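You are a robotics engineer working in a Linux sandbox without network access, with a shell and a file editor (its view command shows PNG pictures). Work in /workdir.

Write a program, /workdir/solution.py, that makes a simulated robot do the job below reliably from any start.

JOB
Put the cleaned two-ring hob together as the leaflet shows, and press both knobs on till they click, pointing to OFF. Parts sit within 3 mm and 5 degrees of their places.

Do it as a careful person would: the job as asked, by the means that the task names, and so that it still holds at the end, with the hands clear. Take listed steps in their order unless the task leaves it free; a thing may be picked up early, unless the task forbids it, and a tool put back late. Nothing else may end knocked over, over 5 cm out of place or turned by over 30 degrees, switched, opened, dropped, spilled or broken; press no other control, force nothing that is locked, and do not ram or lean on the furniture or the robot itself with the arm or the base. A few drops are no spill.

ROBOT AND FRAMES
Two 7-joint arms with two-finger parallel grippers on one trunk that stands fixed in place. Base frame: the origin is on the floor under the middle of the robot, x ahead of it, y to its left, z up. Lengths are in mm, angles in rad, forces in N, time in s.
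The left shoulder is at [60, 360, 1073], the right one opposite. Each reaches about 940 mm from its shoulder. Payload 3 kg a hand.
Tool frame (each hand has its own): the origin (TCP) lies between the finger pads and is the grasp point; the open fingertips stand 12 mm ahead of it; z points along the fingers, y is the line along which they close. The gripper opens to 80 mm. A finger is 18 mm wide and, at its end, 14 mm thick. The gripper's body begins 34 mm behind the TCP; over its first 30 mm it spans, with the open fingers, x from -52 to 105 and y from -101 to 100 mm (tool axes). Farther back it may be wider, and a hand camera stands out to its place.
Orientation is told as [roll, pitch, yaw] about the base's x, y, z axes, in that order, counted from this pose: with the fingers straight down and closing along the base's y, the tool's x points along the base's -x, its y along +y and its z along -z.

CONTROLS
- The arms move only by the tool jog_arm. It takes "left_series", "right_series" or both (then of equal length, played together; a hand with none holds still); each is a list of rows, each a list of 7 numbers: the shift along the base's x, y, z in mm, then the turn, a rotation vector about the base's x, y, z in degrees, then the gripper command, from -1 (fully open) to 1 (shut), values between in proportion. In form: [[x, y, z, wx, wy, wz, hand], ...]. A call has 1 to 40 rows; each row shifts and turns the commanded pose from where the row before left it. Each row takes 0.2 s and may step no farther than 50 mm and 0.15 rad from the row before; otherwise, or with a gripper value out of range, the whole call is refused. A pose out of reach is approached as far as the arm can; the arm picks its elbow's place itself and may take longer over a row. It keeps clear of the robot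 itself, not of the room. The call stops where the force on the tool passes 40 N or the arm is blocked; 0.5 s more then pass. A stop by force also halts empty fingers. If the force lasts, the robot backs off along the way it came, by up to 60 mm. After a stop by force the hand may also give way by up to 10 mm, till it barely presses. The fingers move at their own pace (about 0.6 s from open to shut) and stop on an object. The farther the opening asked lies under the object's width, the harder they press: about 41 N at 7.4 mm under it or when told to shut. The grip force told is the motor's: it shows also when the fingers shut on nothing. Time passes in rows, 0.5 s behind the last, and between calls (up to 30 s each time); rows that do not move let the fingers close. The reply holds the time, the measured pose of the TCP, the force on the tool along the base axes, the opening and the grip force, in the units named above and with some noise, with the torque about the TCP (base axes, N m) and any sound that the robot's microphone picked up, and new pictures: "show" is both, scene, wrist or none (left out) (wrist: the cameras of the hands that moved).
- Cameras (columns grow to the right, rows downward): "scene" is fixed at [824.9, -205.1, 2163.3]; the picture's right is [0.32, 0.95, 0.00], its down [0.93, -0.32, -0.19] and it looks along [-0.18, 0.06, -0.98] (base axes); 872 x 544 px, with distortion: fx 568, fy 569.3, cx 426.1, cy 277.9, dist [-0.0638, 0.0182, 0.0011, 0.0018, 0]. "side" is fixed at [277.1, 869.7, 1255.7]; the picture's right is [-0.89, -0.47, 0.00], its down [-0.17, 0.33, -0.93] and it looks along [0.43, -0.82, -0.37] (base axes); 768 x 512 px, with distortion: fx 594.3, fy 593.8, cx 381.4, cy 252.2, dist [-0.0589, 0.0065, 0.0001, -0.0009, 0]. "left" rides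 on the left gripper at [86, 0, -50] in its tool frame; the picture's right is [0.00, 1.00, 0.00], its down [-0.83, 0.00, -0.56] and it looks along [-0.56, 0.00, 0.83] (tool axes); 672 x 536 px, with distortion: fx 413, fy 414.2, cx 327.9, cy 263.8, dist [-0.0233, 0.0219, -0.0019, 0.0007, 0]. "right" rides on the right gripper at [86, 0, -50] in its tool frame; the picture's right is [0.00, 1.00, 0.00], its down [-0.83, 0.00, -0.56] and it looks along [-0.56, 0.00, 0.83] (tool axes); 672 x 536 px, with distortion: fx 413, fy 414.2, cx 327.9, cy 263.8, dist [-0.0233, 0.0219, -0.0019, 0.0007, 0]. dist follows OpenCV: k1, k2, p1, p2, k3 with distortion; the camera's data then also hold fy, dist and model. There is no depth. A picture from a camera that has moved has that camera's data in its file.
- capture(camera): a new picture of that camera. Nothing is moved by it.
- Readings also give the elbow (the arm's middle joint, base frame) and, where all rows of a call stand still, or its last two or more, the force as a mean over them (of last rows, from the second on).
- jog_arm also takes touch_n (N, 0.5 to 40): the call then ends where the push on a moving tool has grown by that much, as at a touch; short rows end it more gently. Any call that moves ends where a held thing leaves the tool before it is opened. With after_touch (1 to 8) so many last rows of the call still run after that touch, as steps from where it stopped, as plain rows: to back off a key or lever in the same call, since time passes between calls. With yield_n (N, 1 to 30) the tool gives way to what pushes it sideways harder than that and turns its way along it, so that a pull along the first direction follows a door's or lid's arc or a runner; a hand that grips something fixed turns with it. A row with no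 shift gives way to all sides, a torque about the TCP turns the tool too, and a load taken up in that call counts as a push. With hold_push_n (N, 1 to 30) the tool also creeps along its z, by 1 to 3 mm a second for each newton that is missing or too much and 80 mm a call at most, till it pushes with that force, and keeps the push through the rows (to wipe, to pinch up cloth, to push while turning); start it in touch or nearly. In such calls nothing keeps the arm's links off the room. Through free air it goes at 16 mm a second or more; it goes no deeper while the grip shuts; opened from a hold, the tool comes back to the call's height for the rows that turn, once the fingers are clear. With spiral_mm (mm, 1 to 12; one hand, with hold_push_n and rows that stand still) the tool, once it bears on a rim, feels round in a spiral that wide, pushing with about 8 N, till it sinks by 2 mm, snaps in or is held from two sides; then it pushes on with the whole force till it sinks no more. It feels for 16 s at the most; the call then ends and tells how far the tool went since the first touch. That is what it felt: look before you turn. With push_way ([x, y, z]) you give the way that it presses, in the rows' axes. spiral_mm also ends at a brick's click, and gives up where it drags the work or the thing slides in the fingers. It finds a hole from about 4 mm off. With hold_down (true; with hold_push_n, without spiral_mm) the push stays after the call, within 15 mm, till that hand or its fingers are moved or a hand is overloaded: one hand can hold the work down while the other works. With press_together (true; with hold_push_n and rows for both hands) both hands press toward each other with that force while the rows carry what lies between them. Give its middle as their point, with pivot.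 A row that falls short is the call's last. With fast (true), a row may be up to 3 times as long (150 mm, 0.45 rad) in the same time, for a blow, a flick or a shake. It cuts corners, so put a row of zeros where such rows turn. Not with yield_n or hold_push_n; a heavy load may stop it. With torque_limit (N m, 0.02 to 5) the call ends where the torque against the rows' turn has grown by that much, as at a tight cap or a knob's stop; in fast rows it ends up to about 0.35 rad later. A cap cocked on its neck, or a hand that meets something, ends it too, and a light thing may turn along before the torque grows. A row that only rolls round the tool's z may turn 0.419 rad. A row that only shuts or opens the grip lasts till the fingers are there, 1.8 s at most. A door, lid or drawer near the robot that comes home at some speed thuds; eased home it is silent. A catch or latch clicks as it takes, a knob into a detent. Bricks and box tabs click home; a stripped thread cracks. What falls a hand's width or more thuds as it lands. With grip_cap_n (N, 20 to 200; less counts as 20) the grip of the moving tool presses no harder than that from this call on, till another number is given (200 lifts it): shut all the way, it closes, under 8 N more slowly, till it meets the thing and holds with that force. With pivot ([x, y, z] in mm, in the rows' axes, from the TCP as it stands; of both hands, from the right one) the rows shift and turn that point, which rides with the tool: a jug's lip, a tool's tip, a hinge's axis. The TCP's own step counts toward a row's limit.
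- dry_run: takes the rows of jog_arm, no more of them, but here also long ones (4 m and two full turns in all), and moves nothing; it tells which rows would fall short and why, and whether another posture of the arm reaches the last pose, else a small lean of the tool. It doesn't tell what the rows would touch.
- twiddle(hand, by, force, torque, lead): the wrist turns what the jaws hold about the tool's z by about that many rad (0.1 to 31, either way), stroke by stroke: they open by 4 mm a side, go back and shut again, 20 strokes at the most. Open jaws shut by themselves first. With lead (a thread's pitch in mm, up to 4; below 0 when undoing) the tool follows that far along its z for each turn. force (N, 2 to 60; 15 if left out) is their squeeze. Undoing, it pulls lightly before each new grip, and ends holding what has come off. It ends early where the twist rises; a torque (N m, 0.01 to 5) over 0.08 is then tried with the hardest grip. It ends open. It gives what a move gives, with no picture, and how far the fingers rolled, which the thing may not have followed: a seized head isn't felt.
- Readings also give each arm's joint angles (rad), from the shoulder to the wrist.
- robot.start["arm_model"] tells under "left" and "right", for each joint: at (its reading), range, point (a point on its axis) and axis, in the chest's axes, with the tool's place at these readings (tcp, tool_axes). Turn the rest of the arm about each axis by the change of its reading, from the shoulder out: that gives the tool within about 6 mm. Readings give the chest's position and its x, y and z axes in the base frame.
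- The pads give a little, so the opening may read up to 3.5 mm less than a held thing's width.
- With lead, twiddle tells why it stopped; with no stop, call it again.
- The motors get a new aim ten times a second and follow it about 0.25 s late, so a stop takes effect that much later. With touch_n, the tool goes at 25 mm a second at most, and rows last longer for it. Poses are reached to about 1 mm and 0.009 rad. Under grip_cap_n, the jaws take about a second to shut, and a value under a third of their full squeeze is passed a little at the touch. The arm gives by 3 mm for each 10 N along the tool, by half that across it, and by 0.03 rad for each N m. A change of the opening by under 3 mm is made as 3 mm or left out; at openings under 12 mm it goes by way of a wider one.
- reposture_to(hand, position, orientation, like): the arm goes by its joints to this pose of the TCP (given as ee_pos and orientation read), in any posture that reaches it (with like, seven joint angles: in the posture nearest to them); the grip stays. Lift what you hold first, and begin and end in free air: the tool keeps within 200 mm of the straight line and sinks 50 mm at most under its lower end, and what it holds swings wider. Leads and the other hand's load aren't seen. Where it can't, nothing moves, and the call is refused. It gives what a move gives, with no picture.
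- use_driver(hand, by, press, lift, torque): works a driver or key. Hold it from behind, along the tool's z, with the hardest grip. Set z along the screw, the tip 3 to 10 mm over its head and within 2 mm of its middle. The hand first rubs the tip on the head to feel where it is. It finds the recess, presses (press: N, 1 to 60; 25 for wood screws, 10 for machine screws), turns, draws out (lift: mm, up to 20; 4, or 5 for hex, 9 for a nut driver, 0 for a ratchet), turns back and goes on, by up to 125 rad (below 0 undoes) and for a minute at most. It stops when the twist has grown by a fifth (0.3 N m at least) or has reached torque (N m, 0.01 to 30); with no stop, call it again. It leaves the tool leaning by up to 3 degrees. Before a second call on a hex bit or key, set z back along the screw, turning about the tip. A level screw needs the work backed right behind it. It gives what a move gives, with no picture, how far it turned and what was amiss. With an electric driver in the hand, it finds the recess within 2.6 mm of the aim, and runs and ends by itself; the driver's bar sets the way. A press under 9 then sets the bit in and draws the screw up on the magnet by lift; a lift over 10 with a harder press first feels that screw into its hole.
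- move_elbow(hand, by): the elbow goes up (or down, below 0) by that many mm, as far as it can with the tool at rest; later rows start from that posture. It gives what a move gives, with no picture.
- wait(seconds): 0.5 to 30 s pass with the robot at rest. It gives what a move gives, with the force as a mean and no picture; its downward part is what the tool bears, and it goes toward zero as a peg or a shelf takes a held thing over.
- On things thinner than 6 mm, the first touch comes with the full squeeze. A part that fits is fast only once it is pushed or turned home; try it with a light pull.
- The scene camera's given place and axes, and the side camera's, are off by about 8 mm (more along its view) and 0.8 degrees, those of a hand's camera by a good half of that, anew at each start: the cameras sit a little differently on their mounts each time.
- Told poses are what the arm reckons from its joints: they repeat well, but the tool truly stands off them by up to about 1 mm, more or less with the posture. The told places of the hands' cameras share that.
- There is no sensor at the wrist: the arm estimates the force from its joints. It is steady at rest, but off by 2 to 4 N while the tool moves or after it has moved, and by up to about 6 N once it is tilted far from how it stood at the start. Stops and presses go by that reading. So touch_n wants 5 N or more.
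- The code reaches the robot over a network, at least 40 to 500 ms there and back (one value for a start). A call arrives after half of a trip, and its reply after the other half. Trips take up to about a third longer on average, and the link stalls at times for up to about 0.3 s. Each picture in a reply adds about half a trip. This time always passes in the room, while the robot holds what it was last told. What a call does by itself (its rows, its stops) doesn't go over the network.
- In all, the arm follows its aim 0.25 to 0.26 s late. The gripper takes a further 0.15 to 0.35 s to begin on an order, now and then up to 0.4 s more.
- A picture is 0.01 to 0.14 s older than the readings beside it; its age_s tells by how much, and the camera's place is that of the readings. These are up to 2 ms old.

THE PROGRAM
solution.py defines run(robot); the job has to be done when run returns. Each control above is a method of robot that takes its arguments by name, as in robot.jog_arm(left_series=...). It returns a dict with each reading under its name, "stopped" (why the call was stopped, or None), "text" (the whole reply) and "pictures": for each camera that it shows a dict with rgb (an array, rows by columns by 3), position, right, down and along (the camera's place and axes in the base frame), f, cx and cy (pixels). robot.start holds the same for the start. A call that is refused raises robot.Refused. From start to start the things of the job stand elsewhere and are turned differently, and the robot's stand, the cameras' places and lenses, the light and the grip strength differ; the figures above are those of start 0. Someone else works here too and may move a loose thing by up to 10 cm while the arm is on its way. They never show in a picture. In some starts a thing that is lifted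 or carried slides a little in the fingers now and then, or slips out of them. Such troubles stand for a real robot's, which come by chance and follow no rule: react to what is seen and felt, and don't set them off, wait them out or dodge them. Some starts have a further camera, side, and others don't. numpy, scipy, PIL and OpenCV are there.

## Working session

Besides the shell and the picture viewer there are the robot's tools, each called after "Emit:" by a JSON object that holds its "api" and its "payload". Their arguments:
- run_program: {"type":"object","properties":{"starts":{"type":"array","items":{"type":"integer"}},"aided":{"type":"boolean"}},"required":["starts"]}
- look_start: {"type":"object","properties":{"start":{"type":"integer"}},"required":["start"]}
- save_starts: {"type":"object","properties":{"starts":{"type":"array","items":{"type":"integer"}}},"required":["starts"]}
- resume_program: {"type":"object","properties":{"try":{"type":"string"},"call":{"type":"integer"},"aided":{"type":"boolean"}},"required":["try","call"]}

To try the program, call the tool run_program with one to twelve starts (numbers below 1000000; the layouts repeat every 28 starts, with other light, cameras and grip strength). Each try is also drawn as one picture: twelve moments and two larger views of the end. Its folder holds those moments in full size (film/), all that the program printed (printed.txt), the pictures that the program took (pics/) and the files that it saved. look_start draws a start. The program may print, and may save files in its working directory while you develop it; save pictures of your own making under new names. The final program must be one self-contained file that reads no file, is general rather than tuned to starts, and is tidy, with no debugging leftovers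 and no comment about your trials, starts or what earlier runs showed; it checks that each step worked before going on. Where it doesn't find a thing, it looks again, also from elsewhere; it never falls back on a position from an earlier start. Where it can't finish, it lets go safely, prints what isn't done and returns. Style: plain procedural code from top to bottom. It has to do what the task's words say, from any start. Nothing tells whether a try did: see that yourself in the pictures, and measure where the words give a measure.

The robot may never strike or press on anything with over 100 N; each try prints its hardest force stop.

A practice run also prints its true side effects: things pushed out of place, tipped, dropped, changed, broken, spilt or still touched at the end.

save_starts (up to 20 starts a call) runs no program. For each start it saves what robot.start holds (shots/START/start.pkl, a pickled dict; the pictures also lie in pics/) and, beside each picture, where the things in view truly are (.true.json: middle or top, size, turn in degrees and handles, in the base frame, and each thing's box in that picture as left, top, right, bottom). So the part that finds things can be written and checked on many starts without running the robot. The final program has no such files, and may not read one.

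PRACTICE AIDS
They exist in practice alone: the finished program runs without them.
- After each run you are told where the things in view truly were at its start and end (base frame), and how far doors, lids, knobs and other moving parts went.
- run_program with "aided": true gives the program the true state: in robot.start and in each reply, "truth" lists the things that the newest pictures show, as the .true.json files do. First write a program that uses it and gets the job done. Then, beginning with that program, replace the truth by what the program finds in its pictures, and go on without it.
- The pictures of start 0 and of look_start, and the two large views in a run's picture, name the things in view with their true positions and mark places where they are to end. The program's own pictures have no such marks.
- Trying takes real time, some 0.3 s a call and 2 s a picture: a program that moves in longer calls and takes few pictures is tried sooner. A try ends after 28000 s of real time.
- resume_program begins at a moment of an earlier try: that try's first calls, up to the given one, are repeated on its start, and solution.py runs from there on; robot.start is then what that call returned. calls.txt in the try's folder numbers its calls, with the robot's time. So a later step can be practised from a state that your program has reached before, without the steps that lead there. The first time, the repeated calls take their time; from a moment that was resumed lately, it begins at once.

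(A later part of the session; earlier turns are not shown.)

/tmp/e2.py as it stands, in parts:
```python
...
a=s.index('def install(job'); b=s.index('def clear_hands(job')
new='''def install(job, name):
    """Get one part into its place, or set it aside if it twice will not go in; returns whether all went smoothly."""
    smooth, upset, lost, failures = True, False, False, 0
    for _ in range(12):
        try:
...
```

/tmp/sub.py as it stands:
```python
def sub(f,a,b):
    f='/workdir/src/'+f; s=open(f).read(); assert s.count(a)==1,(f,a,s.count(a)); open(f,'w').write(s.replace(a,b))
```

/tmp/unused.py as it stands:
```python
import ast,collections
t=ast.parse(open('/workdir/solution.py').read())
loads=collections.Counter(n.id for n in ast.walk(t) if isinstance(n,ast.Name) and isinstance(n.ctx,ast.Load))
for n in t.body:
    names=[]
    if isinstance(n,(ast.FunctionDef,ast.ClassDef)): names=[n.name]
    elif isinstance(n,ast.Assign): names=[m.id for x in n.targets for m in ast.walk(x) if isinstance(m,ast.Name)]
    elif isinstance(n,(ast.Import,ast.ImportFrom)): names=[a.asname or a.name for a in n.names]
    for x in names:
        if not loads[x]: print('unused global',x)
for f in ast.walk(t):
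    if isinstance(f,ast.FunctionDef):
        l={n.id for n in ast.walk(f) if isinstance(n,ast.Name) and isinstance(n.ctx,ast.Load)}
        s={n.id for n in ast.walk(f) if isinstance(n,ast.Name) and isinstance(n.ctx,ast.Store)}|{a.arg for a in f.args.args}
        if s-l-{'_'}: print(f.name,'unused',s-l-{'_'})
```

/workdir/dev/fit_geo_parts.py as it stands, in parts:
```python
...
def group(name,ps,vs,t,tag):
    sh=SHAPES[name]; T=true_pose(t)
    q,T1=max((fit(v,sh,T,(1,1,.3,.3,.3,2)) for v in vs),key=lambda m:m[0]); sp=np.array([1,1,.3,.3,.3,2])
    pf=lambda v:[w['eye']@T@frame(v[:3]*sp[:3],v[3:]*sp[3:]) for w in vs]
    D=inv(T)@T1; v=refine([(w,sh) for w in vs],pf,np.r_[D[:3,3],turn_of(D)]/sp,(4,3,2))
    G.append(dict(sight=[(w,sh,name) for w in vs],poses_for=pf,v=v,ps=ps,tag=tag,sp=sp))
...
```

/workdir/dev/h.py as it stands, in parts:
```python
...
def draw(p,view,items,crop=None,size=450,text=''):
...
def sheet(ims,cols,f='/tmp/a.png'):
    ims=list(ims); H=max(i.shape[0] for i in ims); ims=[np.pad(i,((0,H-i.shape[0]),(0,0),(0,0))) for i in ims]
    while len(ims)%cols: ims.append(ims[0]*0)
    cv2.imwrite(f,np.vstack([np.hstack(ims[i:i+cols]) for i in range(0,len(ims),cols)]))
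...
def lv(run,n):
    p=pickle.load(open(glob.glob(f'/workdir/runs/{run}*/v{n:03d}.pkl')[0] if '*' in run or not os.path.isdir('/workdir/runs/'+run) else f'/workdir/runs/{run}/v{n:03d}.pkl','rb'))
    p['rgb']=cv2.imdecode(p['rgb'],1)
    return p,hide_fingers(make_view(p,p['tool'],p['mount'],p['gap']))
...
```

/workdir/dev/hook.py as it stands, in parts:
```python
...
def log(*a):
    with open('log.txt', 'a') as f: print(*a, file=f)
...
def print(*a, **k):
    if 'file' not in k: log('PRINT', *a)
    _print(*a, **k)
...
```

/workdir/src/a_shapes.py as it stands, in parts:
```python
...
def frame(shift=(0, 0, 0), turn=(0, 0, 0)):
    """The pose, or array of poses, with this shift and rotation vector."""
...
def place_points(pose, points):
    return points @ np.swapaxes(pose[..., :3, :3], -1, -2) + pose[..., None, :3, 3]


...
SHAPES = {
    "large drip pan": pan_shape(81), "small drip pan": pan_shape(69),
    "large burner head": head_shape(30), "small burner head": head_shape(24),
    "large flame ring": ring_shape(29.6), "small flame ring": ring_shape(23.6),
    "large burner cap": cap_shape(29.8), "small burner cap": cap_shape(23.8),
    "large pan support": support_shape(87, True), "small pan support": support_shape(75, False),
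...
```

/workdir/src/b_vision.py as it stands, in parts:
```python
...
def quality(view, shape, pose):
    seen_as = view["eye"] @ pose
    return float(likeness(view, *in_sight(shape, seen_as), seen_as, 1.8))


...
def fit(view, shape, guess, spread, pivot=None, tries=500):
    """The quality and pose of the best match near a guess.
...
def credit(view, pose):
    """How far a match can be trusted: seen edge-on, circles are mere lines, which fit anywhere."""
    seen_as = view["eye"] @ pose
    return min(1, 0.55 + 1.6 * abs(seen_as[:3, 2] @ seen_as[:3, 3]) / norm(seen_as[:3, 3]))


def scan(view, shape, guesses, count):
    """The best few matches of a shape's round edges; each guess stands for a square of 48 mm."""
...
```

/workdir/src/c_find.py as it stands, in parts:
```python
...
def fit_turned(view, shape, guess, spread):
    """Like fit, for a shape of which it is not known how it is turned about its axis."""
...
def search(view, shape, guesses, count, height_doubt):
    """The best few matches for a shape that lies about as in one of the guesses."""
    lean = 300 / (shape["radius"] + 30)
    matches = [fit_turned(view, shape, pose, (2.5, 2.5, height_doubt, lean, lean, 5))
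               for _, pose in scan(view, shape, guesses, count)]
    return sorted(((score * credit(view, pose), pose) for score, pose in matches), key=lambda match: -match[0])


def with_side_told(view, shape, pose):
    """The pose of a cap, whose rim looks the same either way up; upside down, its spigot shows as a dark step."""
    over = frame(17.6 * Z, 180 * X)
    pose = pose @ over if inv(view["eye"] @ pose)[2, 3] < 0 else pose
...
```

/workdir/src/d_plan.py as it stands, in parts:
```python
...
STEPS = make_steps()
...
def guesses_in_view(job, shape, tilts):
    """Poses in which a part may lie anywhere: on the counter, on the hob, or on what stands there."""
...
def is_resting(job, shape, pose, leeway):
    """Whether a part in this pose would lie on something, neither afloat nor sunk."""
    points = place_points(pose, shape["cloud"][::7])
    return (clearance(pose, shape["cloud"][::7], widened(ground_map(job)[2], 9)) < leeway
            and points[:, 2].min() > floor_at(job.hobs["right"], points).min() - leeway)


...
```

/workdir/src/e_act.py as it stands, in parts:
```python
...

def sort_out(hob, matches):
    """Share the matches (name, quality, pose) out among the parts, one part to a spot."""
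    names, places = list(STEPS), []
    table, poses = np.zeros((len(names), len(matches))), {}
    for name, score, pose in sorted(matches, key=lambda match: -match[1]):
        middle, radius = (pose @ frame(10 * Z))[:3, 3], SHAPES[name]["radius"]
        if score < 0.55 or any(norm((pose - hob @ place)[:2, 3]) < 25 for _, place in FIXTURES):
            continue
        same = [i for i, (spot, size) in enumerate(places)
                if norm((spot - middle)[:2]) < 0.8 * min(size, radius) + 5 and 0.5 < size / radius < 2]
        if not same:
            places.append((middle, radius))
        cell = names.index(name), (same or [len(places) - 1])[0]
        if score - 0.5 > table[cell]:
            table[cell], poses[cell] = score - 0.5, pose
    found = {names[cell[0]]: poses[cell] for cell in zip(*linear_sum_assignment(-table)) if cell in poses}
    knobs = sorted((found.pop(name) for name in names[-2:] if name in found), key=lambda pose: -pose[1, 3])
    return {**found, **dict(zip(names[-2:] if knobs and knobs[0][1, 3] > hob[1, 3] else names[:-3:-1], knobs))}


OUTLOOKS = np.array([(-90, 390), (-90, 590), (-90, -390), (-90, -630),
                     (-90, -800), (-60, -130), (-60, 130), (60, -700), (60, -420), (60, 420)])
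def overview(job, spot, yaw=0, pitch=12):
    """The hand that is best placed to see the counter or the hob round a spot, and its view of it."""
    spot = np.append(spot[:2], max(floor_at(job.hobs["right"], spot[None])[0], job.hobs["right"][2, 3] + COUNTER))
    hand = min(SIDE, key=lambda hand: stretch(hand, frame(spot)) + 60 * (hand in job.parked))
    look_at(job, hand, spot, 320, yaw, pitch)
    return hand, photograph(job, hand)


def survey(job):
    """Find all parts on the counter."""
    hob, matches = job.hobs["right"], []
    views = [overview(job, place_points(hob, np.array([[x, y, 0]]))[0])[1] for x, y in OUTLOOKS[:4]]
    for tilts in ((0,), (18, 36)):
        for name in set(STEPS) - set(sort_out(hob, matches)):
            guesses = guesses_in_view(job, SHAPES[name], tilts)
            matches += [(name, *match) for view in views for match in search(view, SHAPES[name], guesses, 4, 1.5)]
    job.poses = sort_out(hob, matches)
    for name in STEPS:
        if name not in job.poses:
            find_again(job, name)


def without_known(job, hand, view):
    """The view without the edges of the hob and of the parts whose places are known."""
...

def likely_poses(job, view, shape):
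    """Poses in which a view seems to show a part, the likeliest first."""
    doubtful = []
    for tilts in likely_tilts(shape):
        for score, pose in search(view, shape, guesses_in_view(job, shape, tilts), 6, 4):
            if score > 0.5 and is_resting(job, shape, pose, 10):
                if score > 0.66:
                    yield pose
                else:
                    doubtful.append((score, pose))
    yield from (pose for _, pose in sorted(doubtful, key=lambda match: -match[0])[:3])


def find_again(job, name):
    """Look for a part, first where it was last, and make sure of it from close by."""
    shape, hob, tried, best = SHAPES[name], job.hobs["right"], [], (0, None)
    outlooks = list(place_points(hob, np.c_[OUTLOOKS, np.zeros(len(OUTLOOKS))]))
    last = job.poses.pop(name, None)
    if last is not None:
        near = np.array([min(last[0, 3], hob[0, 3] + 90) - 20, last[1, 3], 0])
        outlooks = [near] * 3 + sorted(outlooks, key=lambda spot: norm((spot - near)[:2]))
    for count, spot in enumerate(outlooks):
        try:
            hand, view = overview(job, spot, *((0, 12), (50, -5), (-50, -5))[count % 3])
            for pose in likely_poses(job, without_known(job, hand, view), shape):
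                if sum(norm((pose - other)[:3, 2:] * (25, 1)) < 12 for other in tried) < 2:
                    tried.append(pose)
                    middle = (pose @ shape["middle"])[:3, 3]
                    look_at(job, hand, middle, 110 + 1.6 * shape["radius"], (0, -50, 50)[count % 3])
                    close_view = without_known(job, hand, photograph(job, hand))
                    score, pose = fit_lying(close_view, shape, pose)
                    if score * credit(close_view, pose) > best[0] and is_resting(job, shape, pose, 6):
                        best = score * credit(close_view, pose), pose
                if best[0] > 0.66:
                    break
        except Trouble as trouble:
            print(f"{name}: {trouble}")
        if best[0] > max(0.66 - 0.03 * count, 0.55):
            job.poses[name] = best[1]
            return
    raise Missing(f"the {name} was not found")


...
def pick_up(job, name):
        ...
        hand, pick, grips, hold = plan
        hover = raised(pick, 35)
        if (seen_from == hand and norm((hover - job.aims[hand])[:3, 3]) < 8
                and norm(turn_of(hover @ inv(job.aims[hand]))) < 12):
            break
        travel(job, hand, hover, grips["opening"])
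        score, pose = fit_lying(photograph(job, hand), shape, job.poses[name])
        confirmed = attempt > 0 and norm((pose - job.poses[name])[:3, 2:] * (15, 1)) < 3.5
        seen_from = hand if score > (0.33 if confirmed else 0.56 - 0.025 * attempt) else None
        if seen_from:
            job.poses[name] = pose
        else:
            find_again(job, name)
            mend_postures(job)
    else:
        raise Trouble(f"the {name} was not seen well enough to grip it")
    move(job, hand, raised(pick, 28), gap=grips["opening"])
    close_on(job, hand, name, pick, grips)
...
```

```bash
cd /workdir && cat runs/041_start1121/log.txt | cut -c1-160; cat > /tmp/t.py <<'EOF'
exec(open('/workdir/dev/h.py').read())
run='041_start1121'
ims=[]
for n in range(11,15):
    try: p,v=lv(run,n)
    except Exception as e: continue
    job=SimpleNamespace(hobs=p['hobs'],poses={})
    sh=SHAPES['left knob']
    m=search(v,sh,guesses_in_view(job,sh,(0,)),4,1.5)
    print(n,p['hand'],p['tool'][:3,3],[(round(s,2),q[:3,3].round()) for s,q in m])
    ims.append(draw(p,v,[(sh,q) for s,q in m],size=600))
sheet(ims,2)
EOF
rm -f /tmp/a.png; python3 /tmp/t.py
```

```text
calibrated right hob (728.4,-79.9,897.6 y0.0 t0.0) mount change [-0.7  0.5 -0.5] [0.2 0.6 0.3] pics 3 6
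calibrated left hob (729.0,-80.2,898.1 y-0.1 t0.0) mount change [-0.4  1.3 -3.8] [0.3 0.  0. ] pics 7 10
  survey pics 11 14 cpu 36
      large drip pan (840.4,304.5,822.3 y-0.0 t0.2)
      small drip pan (830.9,-478.2,821.8 y-0.0 t0.2)
      large burner head (601.1,-608.7,821.6 y114.7 t0.9)
      small burner head (560.5,474.2,822.6 y-81.6 t1.2)
      large flame ring (698.9,500.4,821.1 y0.0 t0.8)
      small flame ring (654.2,-722.8,821.0 y0.0 t0.7)
      large burner cap (804.3,477.8,821.4 y-0.0 t0.2)
      small burner cap (735.5,-687.5,820.6 y0.0 t7.3)
      large pan support (642.8,308.0,822.9 y87.5 t0.3)
      small pan support (643.3,-474.5,822.3 y0.4 t0.3)
      wok ring (858.0,-685.5,822.1 y-0.0 t0.5)
      left knob (895.0,462.0,820.8 y81.7 t1.9)
      right knob (588.3,-719.8,820.2 y-110.3 t12.8)
PRINT Not done: large drip pan, small drip pan, large burner head, small burner head, large flame ring, small flame ring, large burner cap, small burner cap, la
VERDICT ['large drip pan [111.  254.  -74.7] yaw 0 tilt 0', 'small drip pan [ 102.  -264.   -74.7] yaw 0 tilt 0', 'large burner head [-121. -664.  -81.] yaw 115
end call 35 cpu 41
11 left [ 553.1  311.1 1035.6] [(0.85, array([895., 462., 821.])), (0.44, array([807., 465., 822.])), (0.32, array([916., 470., 821.])), (0.31, array([562., 480., 822.]))]
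12 left [ 552.6  510.4 1036.6] [(0.83, array([895., 461., 821.])), (0.53, array([749., 290., 821.])), (0.46, array([568., 473., 821.])), (0.4, array([917., 458., 821.]))]
13 right [ 548.4 -472.3 1047.2] [(0.29, array([ 601., -626.,  824.])), (0.27, array([ 649., -537.,  821.])), (0.26, array([ 738., -682.,  821.])), (0.25, array([ 614., -609.,  822.]))]
14 right [ 549.4 -712.2 1047. ] [(0.47, array([ 586., -720.,  821.])), (0.31, array([ 670., -723.,  821.])), (0.31, array([ 743., -682.,  821.])), (0.31, array([ 821., -468.,  821.]))]
```

View /tmp/a.png

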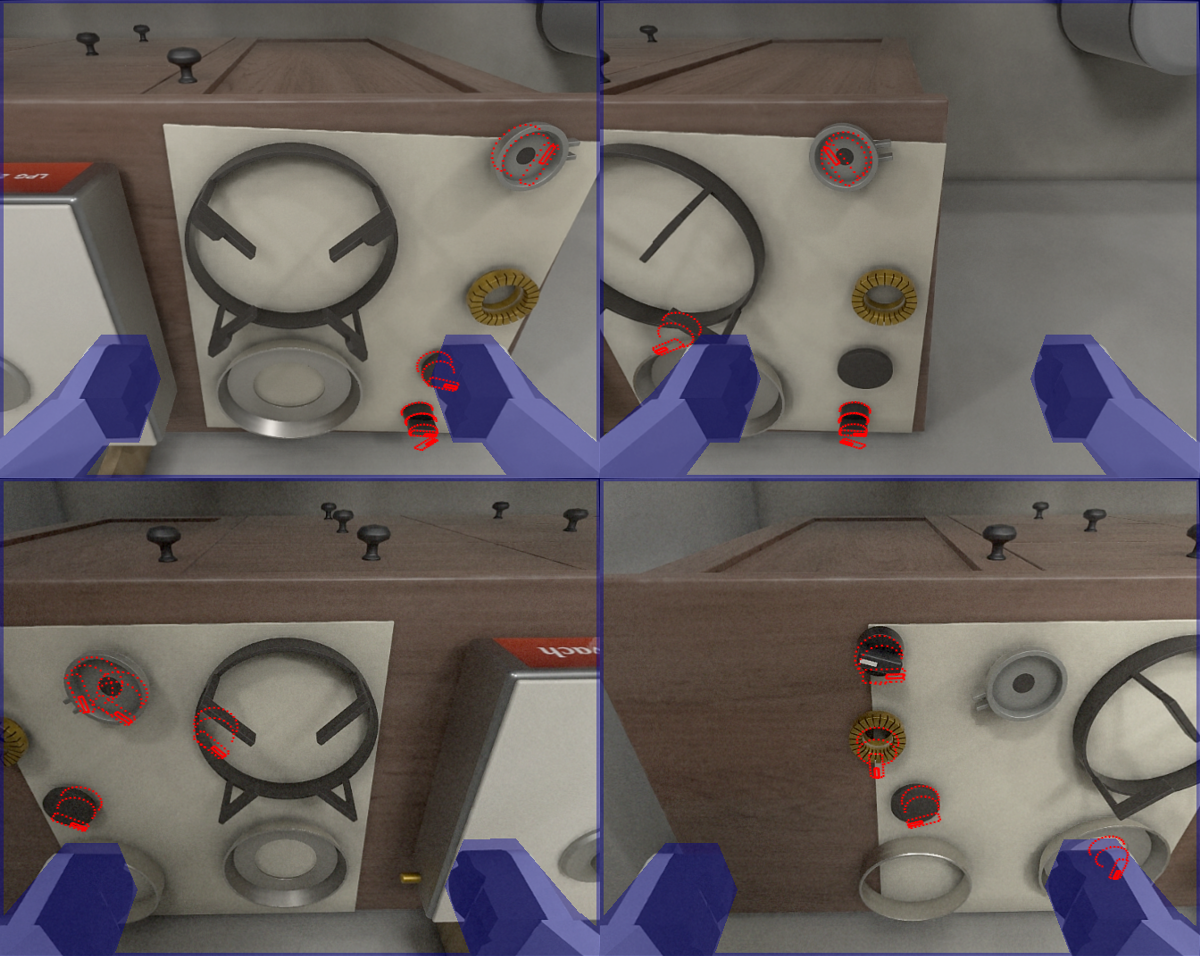

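```bash
cd /workdir && cat > /tmp/e4.py <<'EOF'
exec(open('/tmp/sub.py').read())
sub('e_act.py','''def sort_out(hob, matches):
    """Share the matches (name, quality, pose) out among the parts, one part to a spot."""''','''def sort_out(hob, matches, least=0.55):
    """Share the matches (name, quality, pose) of at least this quality out among the parts, one part to a spot."""''')
sub('e_act.py','if score < 0.55 or any(norm((pose - hob','if score < least or any(norm((pose - hob')
sub('e_act.py','< 0.8 * min(size, radius) + 5 and 0.5','< 0.8 * (size + radius) and 0.5')
sub('e_act.py','''        if score - 0.5 > table[cell]:
            table[cell], poses[cell] = score - 0.5, pose''','''        if cell not in poses:
            table[cell], poses[cell] = score - least + 0.05, pose''')
sub('e_act.py','''    """Find all parts on the counter."""
    hob, matches = job.hobs["right"], []
    views = [overview(job, place_points(hob, np.array([[x, y, 0]]))[0])[1] for x, y in OUTLOOKS[:4]]
    for tilts in ((0,), (18, 36)):
        for name in set(STEPS) - set(sort_out(hob, matches)):
            guesses = guesses_in_view(job, SHAPES[name], tilts)
            matches += [(name, *match) for view in views for match in search(view, SHAPES[name], guesses, 4, 1.5)]
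    job.poses = sort_out(hob, matches)
    for name in STEPS:
        if name not in job.poses:
            find_again(job, name)
''','''    """Find all parts on the counter; one that is not seen clearly is sought from close by."""
    hob, matches = job.hobs["right"], []
    views = [overview(job, place_points(hob, np.array([[x, y, 0]]))[0])[1] for x, y in OUTLOOKS[:4]]
    for name, shape in SHAPES.items():
        guesses = guesses_in_view(job, shape, (0,))
        matches += [(name, *match) for view in views for match in search(view, shape, guesses, 4, 1.5)]
    job.poses, hints = sort_out(hob, matches), sort_out(hob, matches, 0.4)
    for name in STEPS:
        if name not in job.poses:
            if name in hints:
                job.poses[name] = hints[name]
            find_again(job, name)
''')
sub('e_act.py','''def likely_poses(job, view, shape):
    """Poses in which a view seems to show a part, the likeliest first."""
    doubtful = []
''','''def is_its_twin(job, name, pose):
    """The knobs are alike: whether a match for one of them lies where the other one is known to be."""
    return name.endswith("knob") and any(other.endswith("knob") and other != name and norm(
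        ((pose - known) @ SHAPES[name]["middle"])[:3, 3]) < 26 for other, known in job.poses.items())


def likely_poses(job, view, name):
    """Poses in which a view seems to show a part, the likeliest first."""
    shape, doubtful = SHAPES[name], []
''')
sub('e_act.py','''if score > 0.5 and is_resting(job, shape, pose, 10):''','''if score > 0.5 and is_resting(job, shape, pose, 10) and not is_its_twin(job, name, pose):''')
sub('e_act.py','''without_known(job, hand, view), shape):''','''without_known(job, hand, view), name):''')
sub('e_act.py','''                    if score * credit(close_view, pose) > best[0] and is_resting(job, shape, pose, 6):
                        best = score * credit(close_view, pose), pose
''','''                    score *= credit(close_view, pose)
                    if score > best[0] and is_resting(job, shape, pose, 6) and not is_its_twin(job, name, pose):
                        best = score, pose
''')
sub('e_act.py','''        seen_from = hand if score > (0.33 if confirmed else 0.56 - 0.025 * attempt) else None
''','''        least = 0.33 if confirmed else 0.56 - 0.025 * attempt
        seen_from = hand if score > least and not is_its_twin(job, name, pose) else None
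''')
EOF
cp -r src /tmp/src_v2; python3 /tmp/e4.py; grep -l "survey pics" runs/*/log.txt | wc -l; grep -h "survey pics" runs/0[2-4]*/log.txt | awk '{print $3,$4}' | sort | uniq -c; grep -h -A13 "survey pics" runs/0[2-4]*/log.txt | awk '{t=$NF; gsub(/[t)]/,"",t); if ($NF ~ /^t/ && t+0>9) print}' | head -30
```

```text
78
     30 11 14
     14 15 18
      small flame ring (557.2,-587.3,823.2 y0.0 t9.6)
      small burner head (614.7,481.5,822.2 y77.4 t11.6)
      small flame ring (557.5,-587.7,823.5 y0.0 t10.0)
      small flame ring (557.9,-587.2,822.5 y-0.0 t9.9)
      large burner head (555.2,-621.5,824.6 y100.7 t33.8)
      large burner head (557.1,-622.3,824.4 y100.8 t33.9)
      small flame ring (557.1,-587.8,821.6 y0.0 t9.3)
      right knob (588.3,-719.8,820.2 y-110.3 t12.8)
```

```bash
cd /workdir && cat > dev/t_survey.py <<'EOF'
exec(open('/workdir/dev/h.py').read())
import re
for run in sys.argv[1:]:
    L=open(f'/workdir/runs/{run}/log.txt').read()
    n0=int(re.search(r'survey pics (\d+)',L).group(1))
    try: PV=[lv(run,n) for n in range(n0,n0+4)]
    except Exception as e: print(run,'skip',e); continue
    p=PV[-1][0]
    if not p.get('truth') or 'hobs' not in p: print(run,'no truth'); continue
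    T={}
    for q,_ in PV:
        for t in q['truth']:
            k=t['name'] if 'knob' not in t['name'] else ('left knob' if t['centre'][1]>0 else 'right knob')
            T[k]=np.array(t['centre'])
    job=SimpleNamespace(hobs=p['hobs'],poses={}); hob=p['hobs']['right']; matches=[]
    for name,shape in SHAPES.items():
        g=guesses_in_view(job,shape,(0,))
        matches+=[(name,*m) for _,v in PV for m in search(v,shape,g,4,1.5)]
    pickle.dump((hob,matches,T),open(f'/tmp/sv_{run}.pkl','wb'))
    A,B=sort_out(hob,matches),sort_out(hob,matches,0.4); out=[]
    def err(n,P): return norm((P@SHAPES[n]['middle'])[:2,3]-T[n][:2]) if n in T else -1
    for n in STEPS:
        if n not in A: out.append('%s MISSING hint %s'%(n,'%.0f'%err(n,B[n]) if n in B else None))
        elif err(n,A[n])>11: out.append('%s OFF %.0f'%(n,err(n,A[n])))
    print(run,out,flush=True)
EOF
export OMP_NUM_THREADS=1; R=$(grep -l "survey pics" runs/0[2-4]*/log.txt | cut -d/ -f2); A=$(echo "$R" | awk 'NR%2'); B=$(echo "$R" | awk 'NR%2==0'); (python3 dev/t_survey.py $A > /tmp/s1.txt 2>&1 &  python3 dev/t_survey.py $B > /tmp/s2.txt 2>&1; wait); cat /tmp/s1.txt /tmp/s2.txt | grep -v '\[\]'; cat /tmp/s1.txt /tmp/s2.txt | wc -l
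```

```text
Still running in the background as job /tmp/bash_jobs.1000/5a51502419cd (pid 10084).
```

```bash
cat /tmp/bash_jobs.1000/5a51502419cd/stdout
```

```text
022_start69 ['right knob MISSING hint 1004']
041_start1121 ['right knob MISSING hint 1024']
44
```

```bash
cd /workdir && cat > /tmp/t.py <<'EOF'
exec(open('/workdir/dev/h.py').read())
import re
ims=[]
for run in ('041_start1121','022_start69'):
    L=open(f'/workdir/runs/{run}/log.txt').read()
    n0=int(re.search(r'survey pics (\d+)',L).group(1))
    p,v=lv(run,n0+3); sh=SHAPES['left knob']
    t=[t for t in p['truth'] if 'knob' in t['name'] and t['centre'][1]<0][0]
    P=frame(t['centre'],Z*(t['yaw']+90))@inv(sh['middle'])
    s,Q=fit(v,sh,P,(2,2,1,2,2,3))
    print(run,t['centre'],'q',s,Q[:3,3], 'round q',quality(v,dict(sh,all=sh['round']),Q))
    job=SimpleNamespace(hobs=p['hobs'],poses={})
    g=guesses_in_view(job,sh,(0,))
    print([(round(s,2),q[:3,3].round()) for s,q in scan(v,sh,g,6)])
    m=search(v,sh,g,4,1.5); print([(round(s,2),q[:3,3].round()) for s,q in m])
    ims+=[draw(p,v,[(sh,Q)],crop=1),draw(p,v,[(sh,min(m,key=lambda a:norm((a[1]-Q)[:3,3]))[1])],crop=1)]
sheet(ims,4)
EOF
rm -f /tmp/a.png; python3 /tmp/t.py
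```

```text
041_start1121 [579.0, -720.0, 837.0] q 0.7864529491879648 [ 579.34 -719.14  822.66] round q 0.8018368307829096
[(np.float64(0.78), array([ 587., -720.,  821.])), (np.float64(0.56), array([ 821., -468.,  821.])), (np.float64(0.49), array([ 743., -681.,  821.])), (np.float64(0.49), array([ 671., -723.,  821.])), (np.float64(0.47), array([ 602., -597.,  821.])), (np.float64(0.45), array([ 647., -720.,  821.]))]
[(0.47, array([ 586., -720.,  821.])), (0.31, array([ 669., -723.,  821.])), (0.3, array([ 821., -468.,  821.])), (0.29, array([ 743., -682.,  821.]))]
022_start69 [572.0, -706.0, 837.0] q 0.7084264762685474 [ 572.69 -704.86  822.9 ] round q 0.7162091138431751
[(np.float64(0.67), array([ 581., -705.,  822.])), (np.float64(0.62), array([ 617., -792.,  822.])), (np.float64(0.48), array([ 728., -687.,  822.])), (np.float64(0.44), array([ 701., -618.,  822.])), (np.float64(0.43), array([ 759., -426.,  822.])), (np.float64(0.42), array([ 843., -492.,  822.]))]
[(0.43, array([ 579., -707.,  822.])), (0.37, array([ 617., -792.,  822.])), (0.35, array([ 730., -689.,  822.])), (0.19, array([ 703., -620.,  822.]))]
```

View /tmp/a.png

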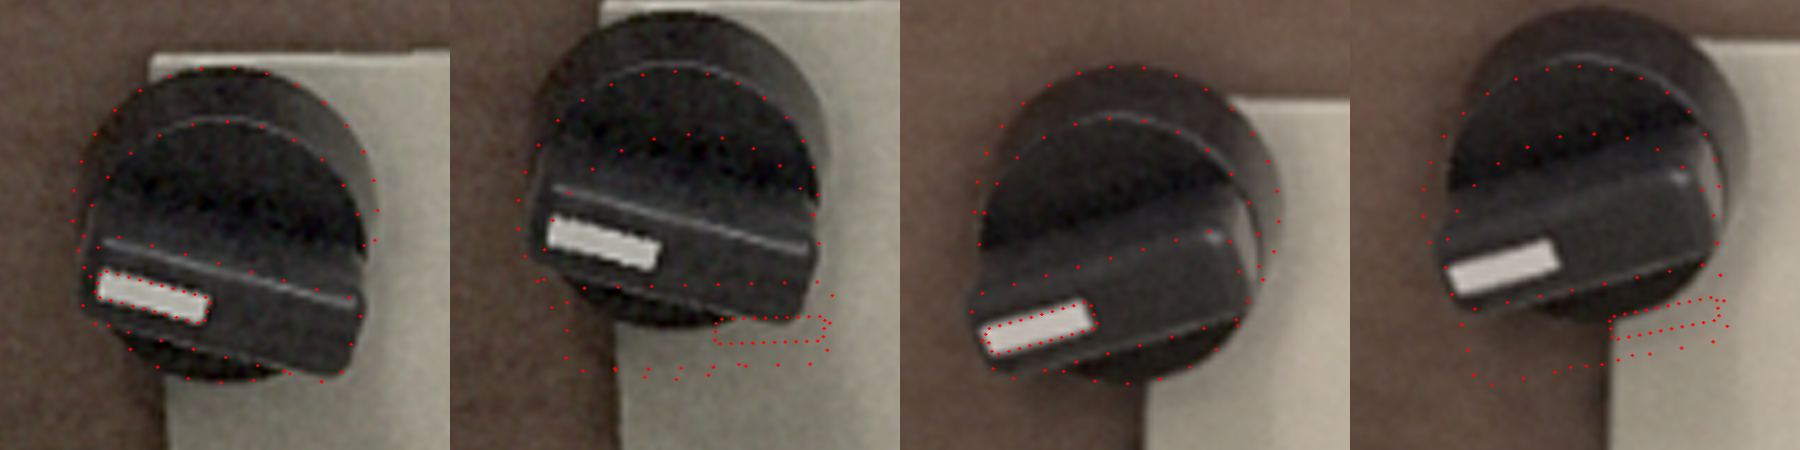

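```bash
cd /workdir && cat > /tmp/e5.py <<'EOF'
exec(open('/tmp/sub.py').read())
sub('e_act.py','''def sort_out(hob, matches, least=0.55):
    """Share the matches (name, quality, pose) of at least this quality out among the parts, one part to a spot."""''','''def sort_out(hob, matches):
    """Share the matches (name, quality, pose) out among the parts, one part to a spot."""''')
sub('e_act.py','if score < least or any(norm((pose - hob','if score < 0.55 or any(norm((pose - hob')
sub('e_act.py','score - least + 0.05, pose','score - 0.5, pose')
sub('e_act.py','''    job.poses, hints = sort_out(hob, matches), sort_out(hob, matches, 0.4)
''','''    job.poses = sort_out(hob, matches)
''')
sub('e_act.py','''            if name in hints:
                job.poses[name] = hints[name]
''','')
sub('c_find.py','''    """The best few matches for a shape that lies about as in one of the guesses."""
    lean = 300 / (shape["radius"] + 30)
    matches = [fit_turned(view, shape, pose, (2.5, 2.5, height_doubt, lean, lean, 5))
               for _, pose in scan(view, shape, guesses, count)]
''','''    """The best few matches for a shape that lies about as in one of the guesses.

    The scan may take a rim for a higher or lower one, so its best finds are also tried nearer and farther.
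    """
    lean, starts = 300 / (shape["radius"] + 30), [pose for _, pose in scan(view, shape, guesses, count)]
    for pose in starts[:2]:
        ray = (inv(view["eye"]) - pose)[:3, 3]
        starts += [frame(height * (ray / ray[2] - Z)) @ pose for height in (-11, 11)]
    matches = [fit_turned(view, shape, pose, (2.5, 2.5, height_doubt, lean, lean, 5)) for pose in starts]
''')
EOF
python3 /tmp/e5.py; sed -i 's/A,B=sort_out(hob,matches),sort_out(hob,matches,0.4)/A=B=sort_out(hob,matches)/; s/elif err(n,A\[n\])>11/elif err(n,A[n])>6/' dev/t_survey.py
export OMP_NUM_THREADS=1; R=$(grep -l "survey pics" runs/0[2-4]*/log.txt | cut -d/ -f2); A=$(echo "$R" | awk 'NR%2'); B=$(echo "$R" | awk 'NR%2==0'); (python3 dev/t_survey.py $A > /tmp/s1.txt 2>&1 &  python3 dev/t_survey.py $B > /tmp/s2.txt 2>&1; wait); cat /tmp/s1.txt /tmp/s2.txt | grep -v '\[\]'; cat /tmp/s1.txt /tmp/s2.txt | wc -l
```

```text
Still running in the background as job /tmp/bash_jobs.1000/21b3c8a4fba4 (pid 10218).
```

```bash
cat /tmp/bash_jobs.1000/21b3c8a4fba4/stdout | tail -70; cat /tmp/bash_jobs.1000/21b3c8a4fba4/stderr | tail
```

```text
022_start68 ['large burner head OFF 6', 'small flame ring OFF 7']
022_start76 ['large burner head OFF 6']
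022_start78 ['large burner head OFF 7', 'small burner head OFF 6']
023_start81 ['large burner cap OFF 8']
023_start83 ['large burner head OFF 7']
023_start87 ['large burner head OFF 6']
025_start1016 ['small flame ring OFF 12', 'left knob OFF 6']
030_start148 ['small flame ring OFF 6']
030_start90 ['large burner cap OFF 7']
030_start96 ['large burner cap OFF 7']
037_start204 ['small flame ring OFF 13']
037_start218 ['small burner head OFF 7']
038_start211 ['small burner head OFF 6']
022_start71 ['large burner head OFF 7', 'right knob OFF 8']
022_start73 ['large burner head OFF 7', 'large burner cap OFF 6']
022_start75 ['large burner cap OFF 6']
022_start77 ['small flame ring OFF 7', 'left knob OFF 9']
022_start79 ['large burner cap OFF 6']
023_start76 ['large burner head OFF 6']
030_start106 ['small burner head OFF 6']
030_start120 ['large burner cap OFF 8']
030_start92 ['large burner cap OFF 8']
030_start94 ['large burner cap OFF 7']
037_start211 ['small burner head OFF 6']
038_start204 ['small flame ring OFF 7', 'large burner cap OFF 7']
44
```

```bash
cd /workdir && wc -l src/*.py && diff <(cat /tmp/src_v2/[a-e]_*.py 2>/dev/null || cat keep/clean_v2.py) <(cat src/[a-e]_*.py)
```

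```text
  227 src/a_shapes.py
  208 src/b_vision.py
  167 src/c_find.py
  372 src/d_plan.py
  607 src/e_act.py
 1581 total
542,545c542,550
<     """The best few matches for a shape that lies about as in one of the guesses."""
<     lean = 300 / (shape["radius"] + 30)
<     matches = [fit_turned(view, shape, pose, (2.5, 2.5, height_doubt, lean, lean, 5))
<                for _, pose in scan(view, shape, guesses, count)]
---
>     """The best few matches for a shape that lies about as in one of the guesses.
> 
>     The scan may take a rim for a higher or lower one, so its best finds are also tried nearer and farther.
>     """
>     lean, starts = 300 / (shape["radius"] + 30), [pose for _, pose in scan(view, shape, guesses, count)]
>     for pose in starts[:2]:
>         ray = (inv(view["eye"]) - pose)[:3, 3]
>         starts += [frame(height * (ray / ray[2] - Z)) @ pose for height in (-11, 11)]
>     matches = [fit_turned(view, shape, pose, (2.5, 2.5, height_doubt, lean, lean, 5)) for pose in starts]
1194c1199
<                 if norm((spot - middle)[:2]) < 0.8 * min(size, radius) + 5 and 0.5 < size / radius < 2]
---
>                 if norm((spot - middle)[:2]) < 0.8 * (size + radius) and 0.5 < size / radius < 2]
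1198c1203
<         if score - 0.5 > table[cell]:
---
>         if cell not in poses:
1218c1223
<     """Find all parts on the counter."""
---
>     """Find all parts on the counter; one that is not seen clearly is sought from close by."""
1221,1224c1226,1228
<     for tilts in ((0,), (18, 36)):
<         for name in set(STEPS) - set(sort_out(hob, matches)):
<             guesses = guesses_in_view(job, SHAPES[name], tilts)
<             matches += [(name, *match) for view in views for match in search(view, SHAPES[name], guesses, 4, 1.5)]
---
>     for name, shape in SHAPES.items():
>         guesses = guesses_in_view(job, shape, (0,))
>         matches += [(name, *match) for view in views for match in search(view, shape, guesses, 4, 1.5)]
1242c1246,1252
< def likely_poses(job, view, shape):
---
> def is_its_twin(job, name, pose):
>     """The knobs are alike: whether a match for one of them lies where the other one is known to be."""
>     return name.endswith("knob") and any(other.endswith("knob") and other != name and norm(
>         ((pose - known) @ SHAPES[name]["middle"])[:3, 3]) < 26 for other, known in job.poses.items())
> 
> 
> def likely_poses(job, view, name):
1244c1254
<     doubtful = []
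---
>     shape, doubtful = SHAPES[name], []
1247c1257
<             if score > 0.5 and is_resting(job, shape, pose, 10):
---
>             if score > 0.5 and is_resting(job, shape, pose, 10) and not is_its_twin(job, name, pose):
1266c1276
<             for pose in likely_poses(job, without_known(job, hand, view), shape):
---
>             for pose in likely_poses(job, without_known(job, hand, view), name):
1273,1274c1283,1285
<                     if score * credit(close_view, pose) > best[0] and is_resting(job, shape, pose, 6):
<                         best = score * credit(close_view, pose), pose
---
>                     score *= credit(close_view, pose)
>                     if score > best[0] and is_resting(job, shape, pose, 6) and not is_its_twin(job, name, pose):
>                         best = score, pose
1327c1338,1339
<         seen_from = hand if score > (0.33 if confirmed else 0.56 - 0.025 * attempt) else None
---
>         least = 0.33 if confirmed else 0.56 - 0.025 * attempt
>         seen_from = hand if score > least and not is_its_twin(job, name, pose) else None
```

```bash
cd /workdir && cat src/[a-e]_*.py > solution.py && python3 /tmp/unused.py; awk 'length>120' solution.py | wc -l; python3 -c "import ast;ast.parse(open('solution.py').read())" && cp solution.py keep/clean_v3.py && rm -rf /tmp/src_v3 && cp -r src /tmp/src_v3; grep -n "open(\|pickle\|truth\|imwrite" solution.py | head
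```

```text
unused global run
0
```

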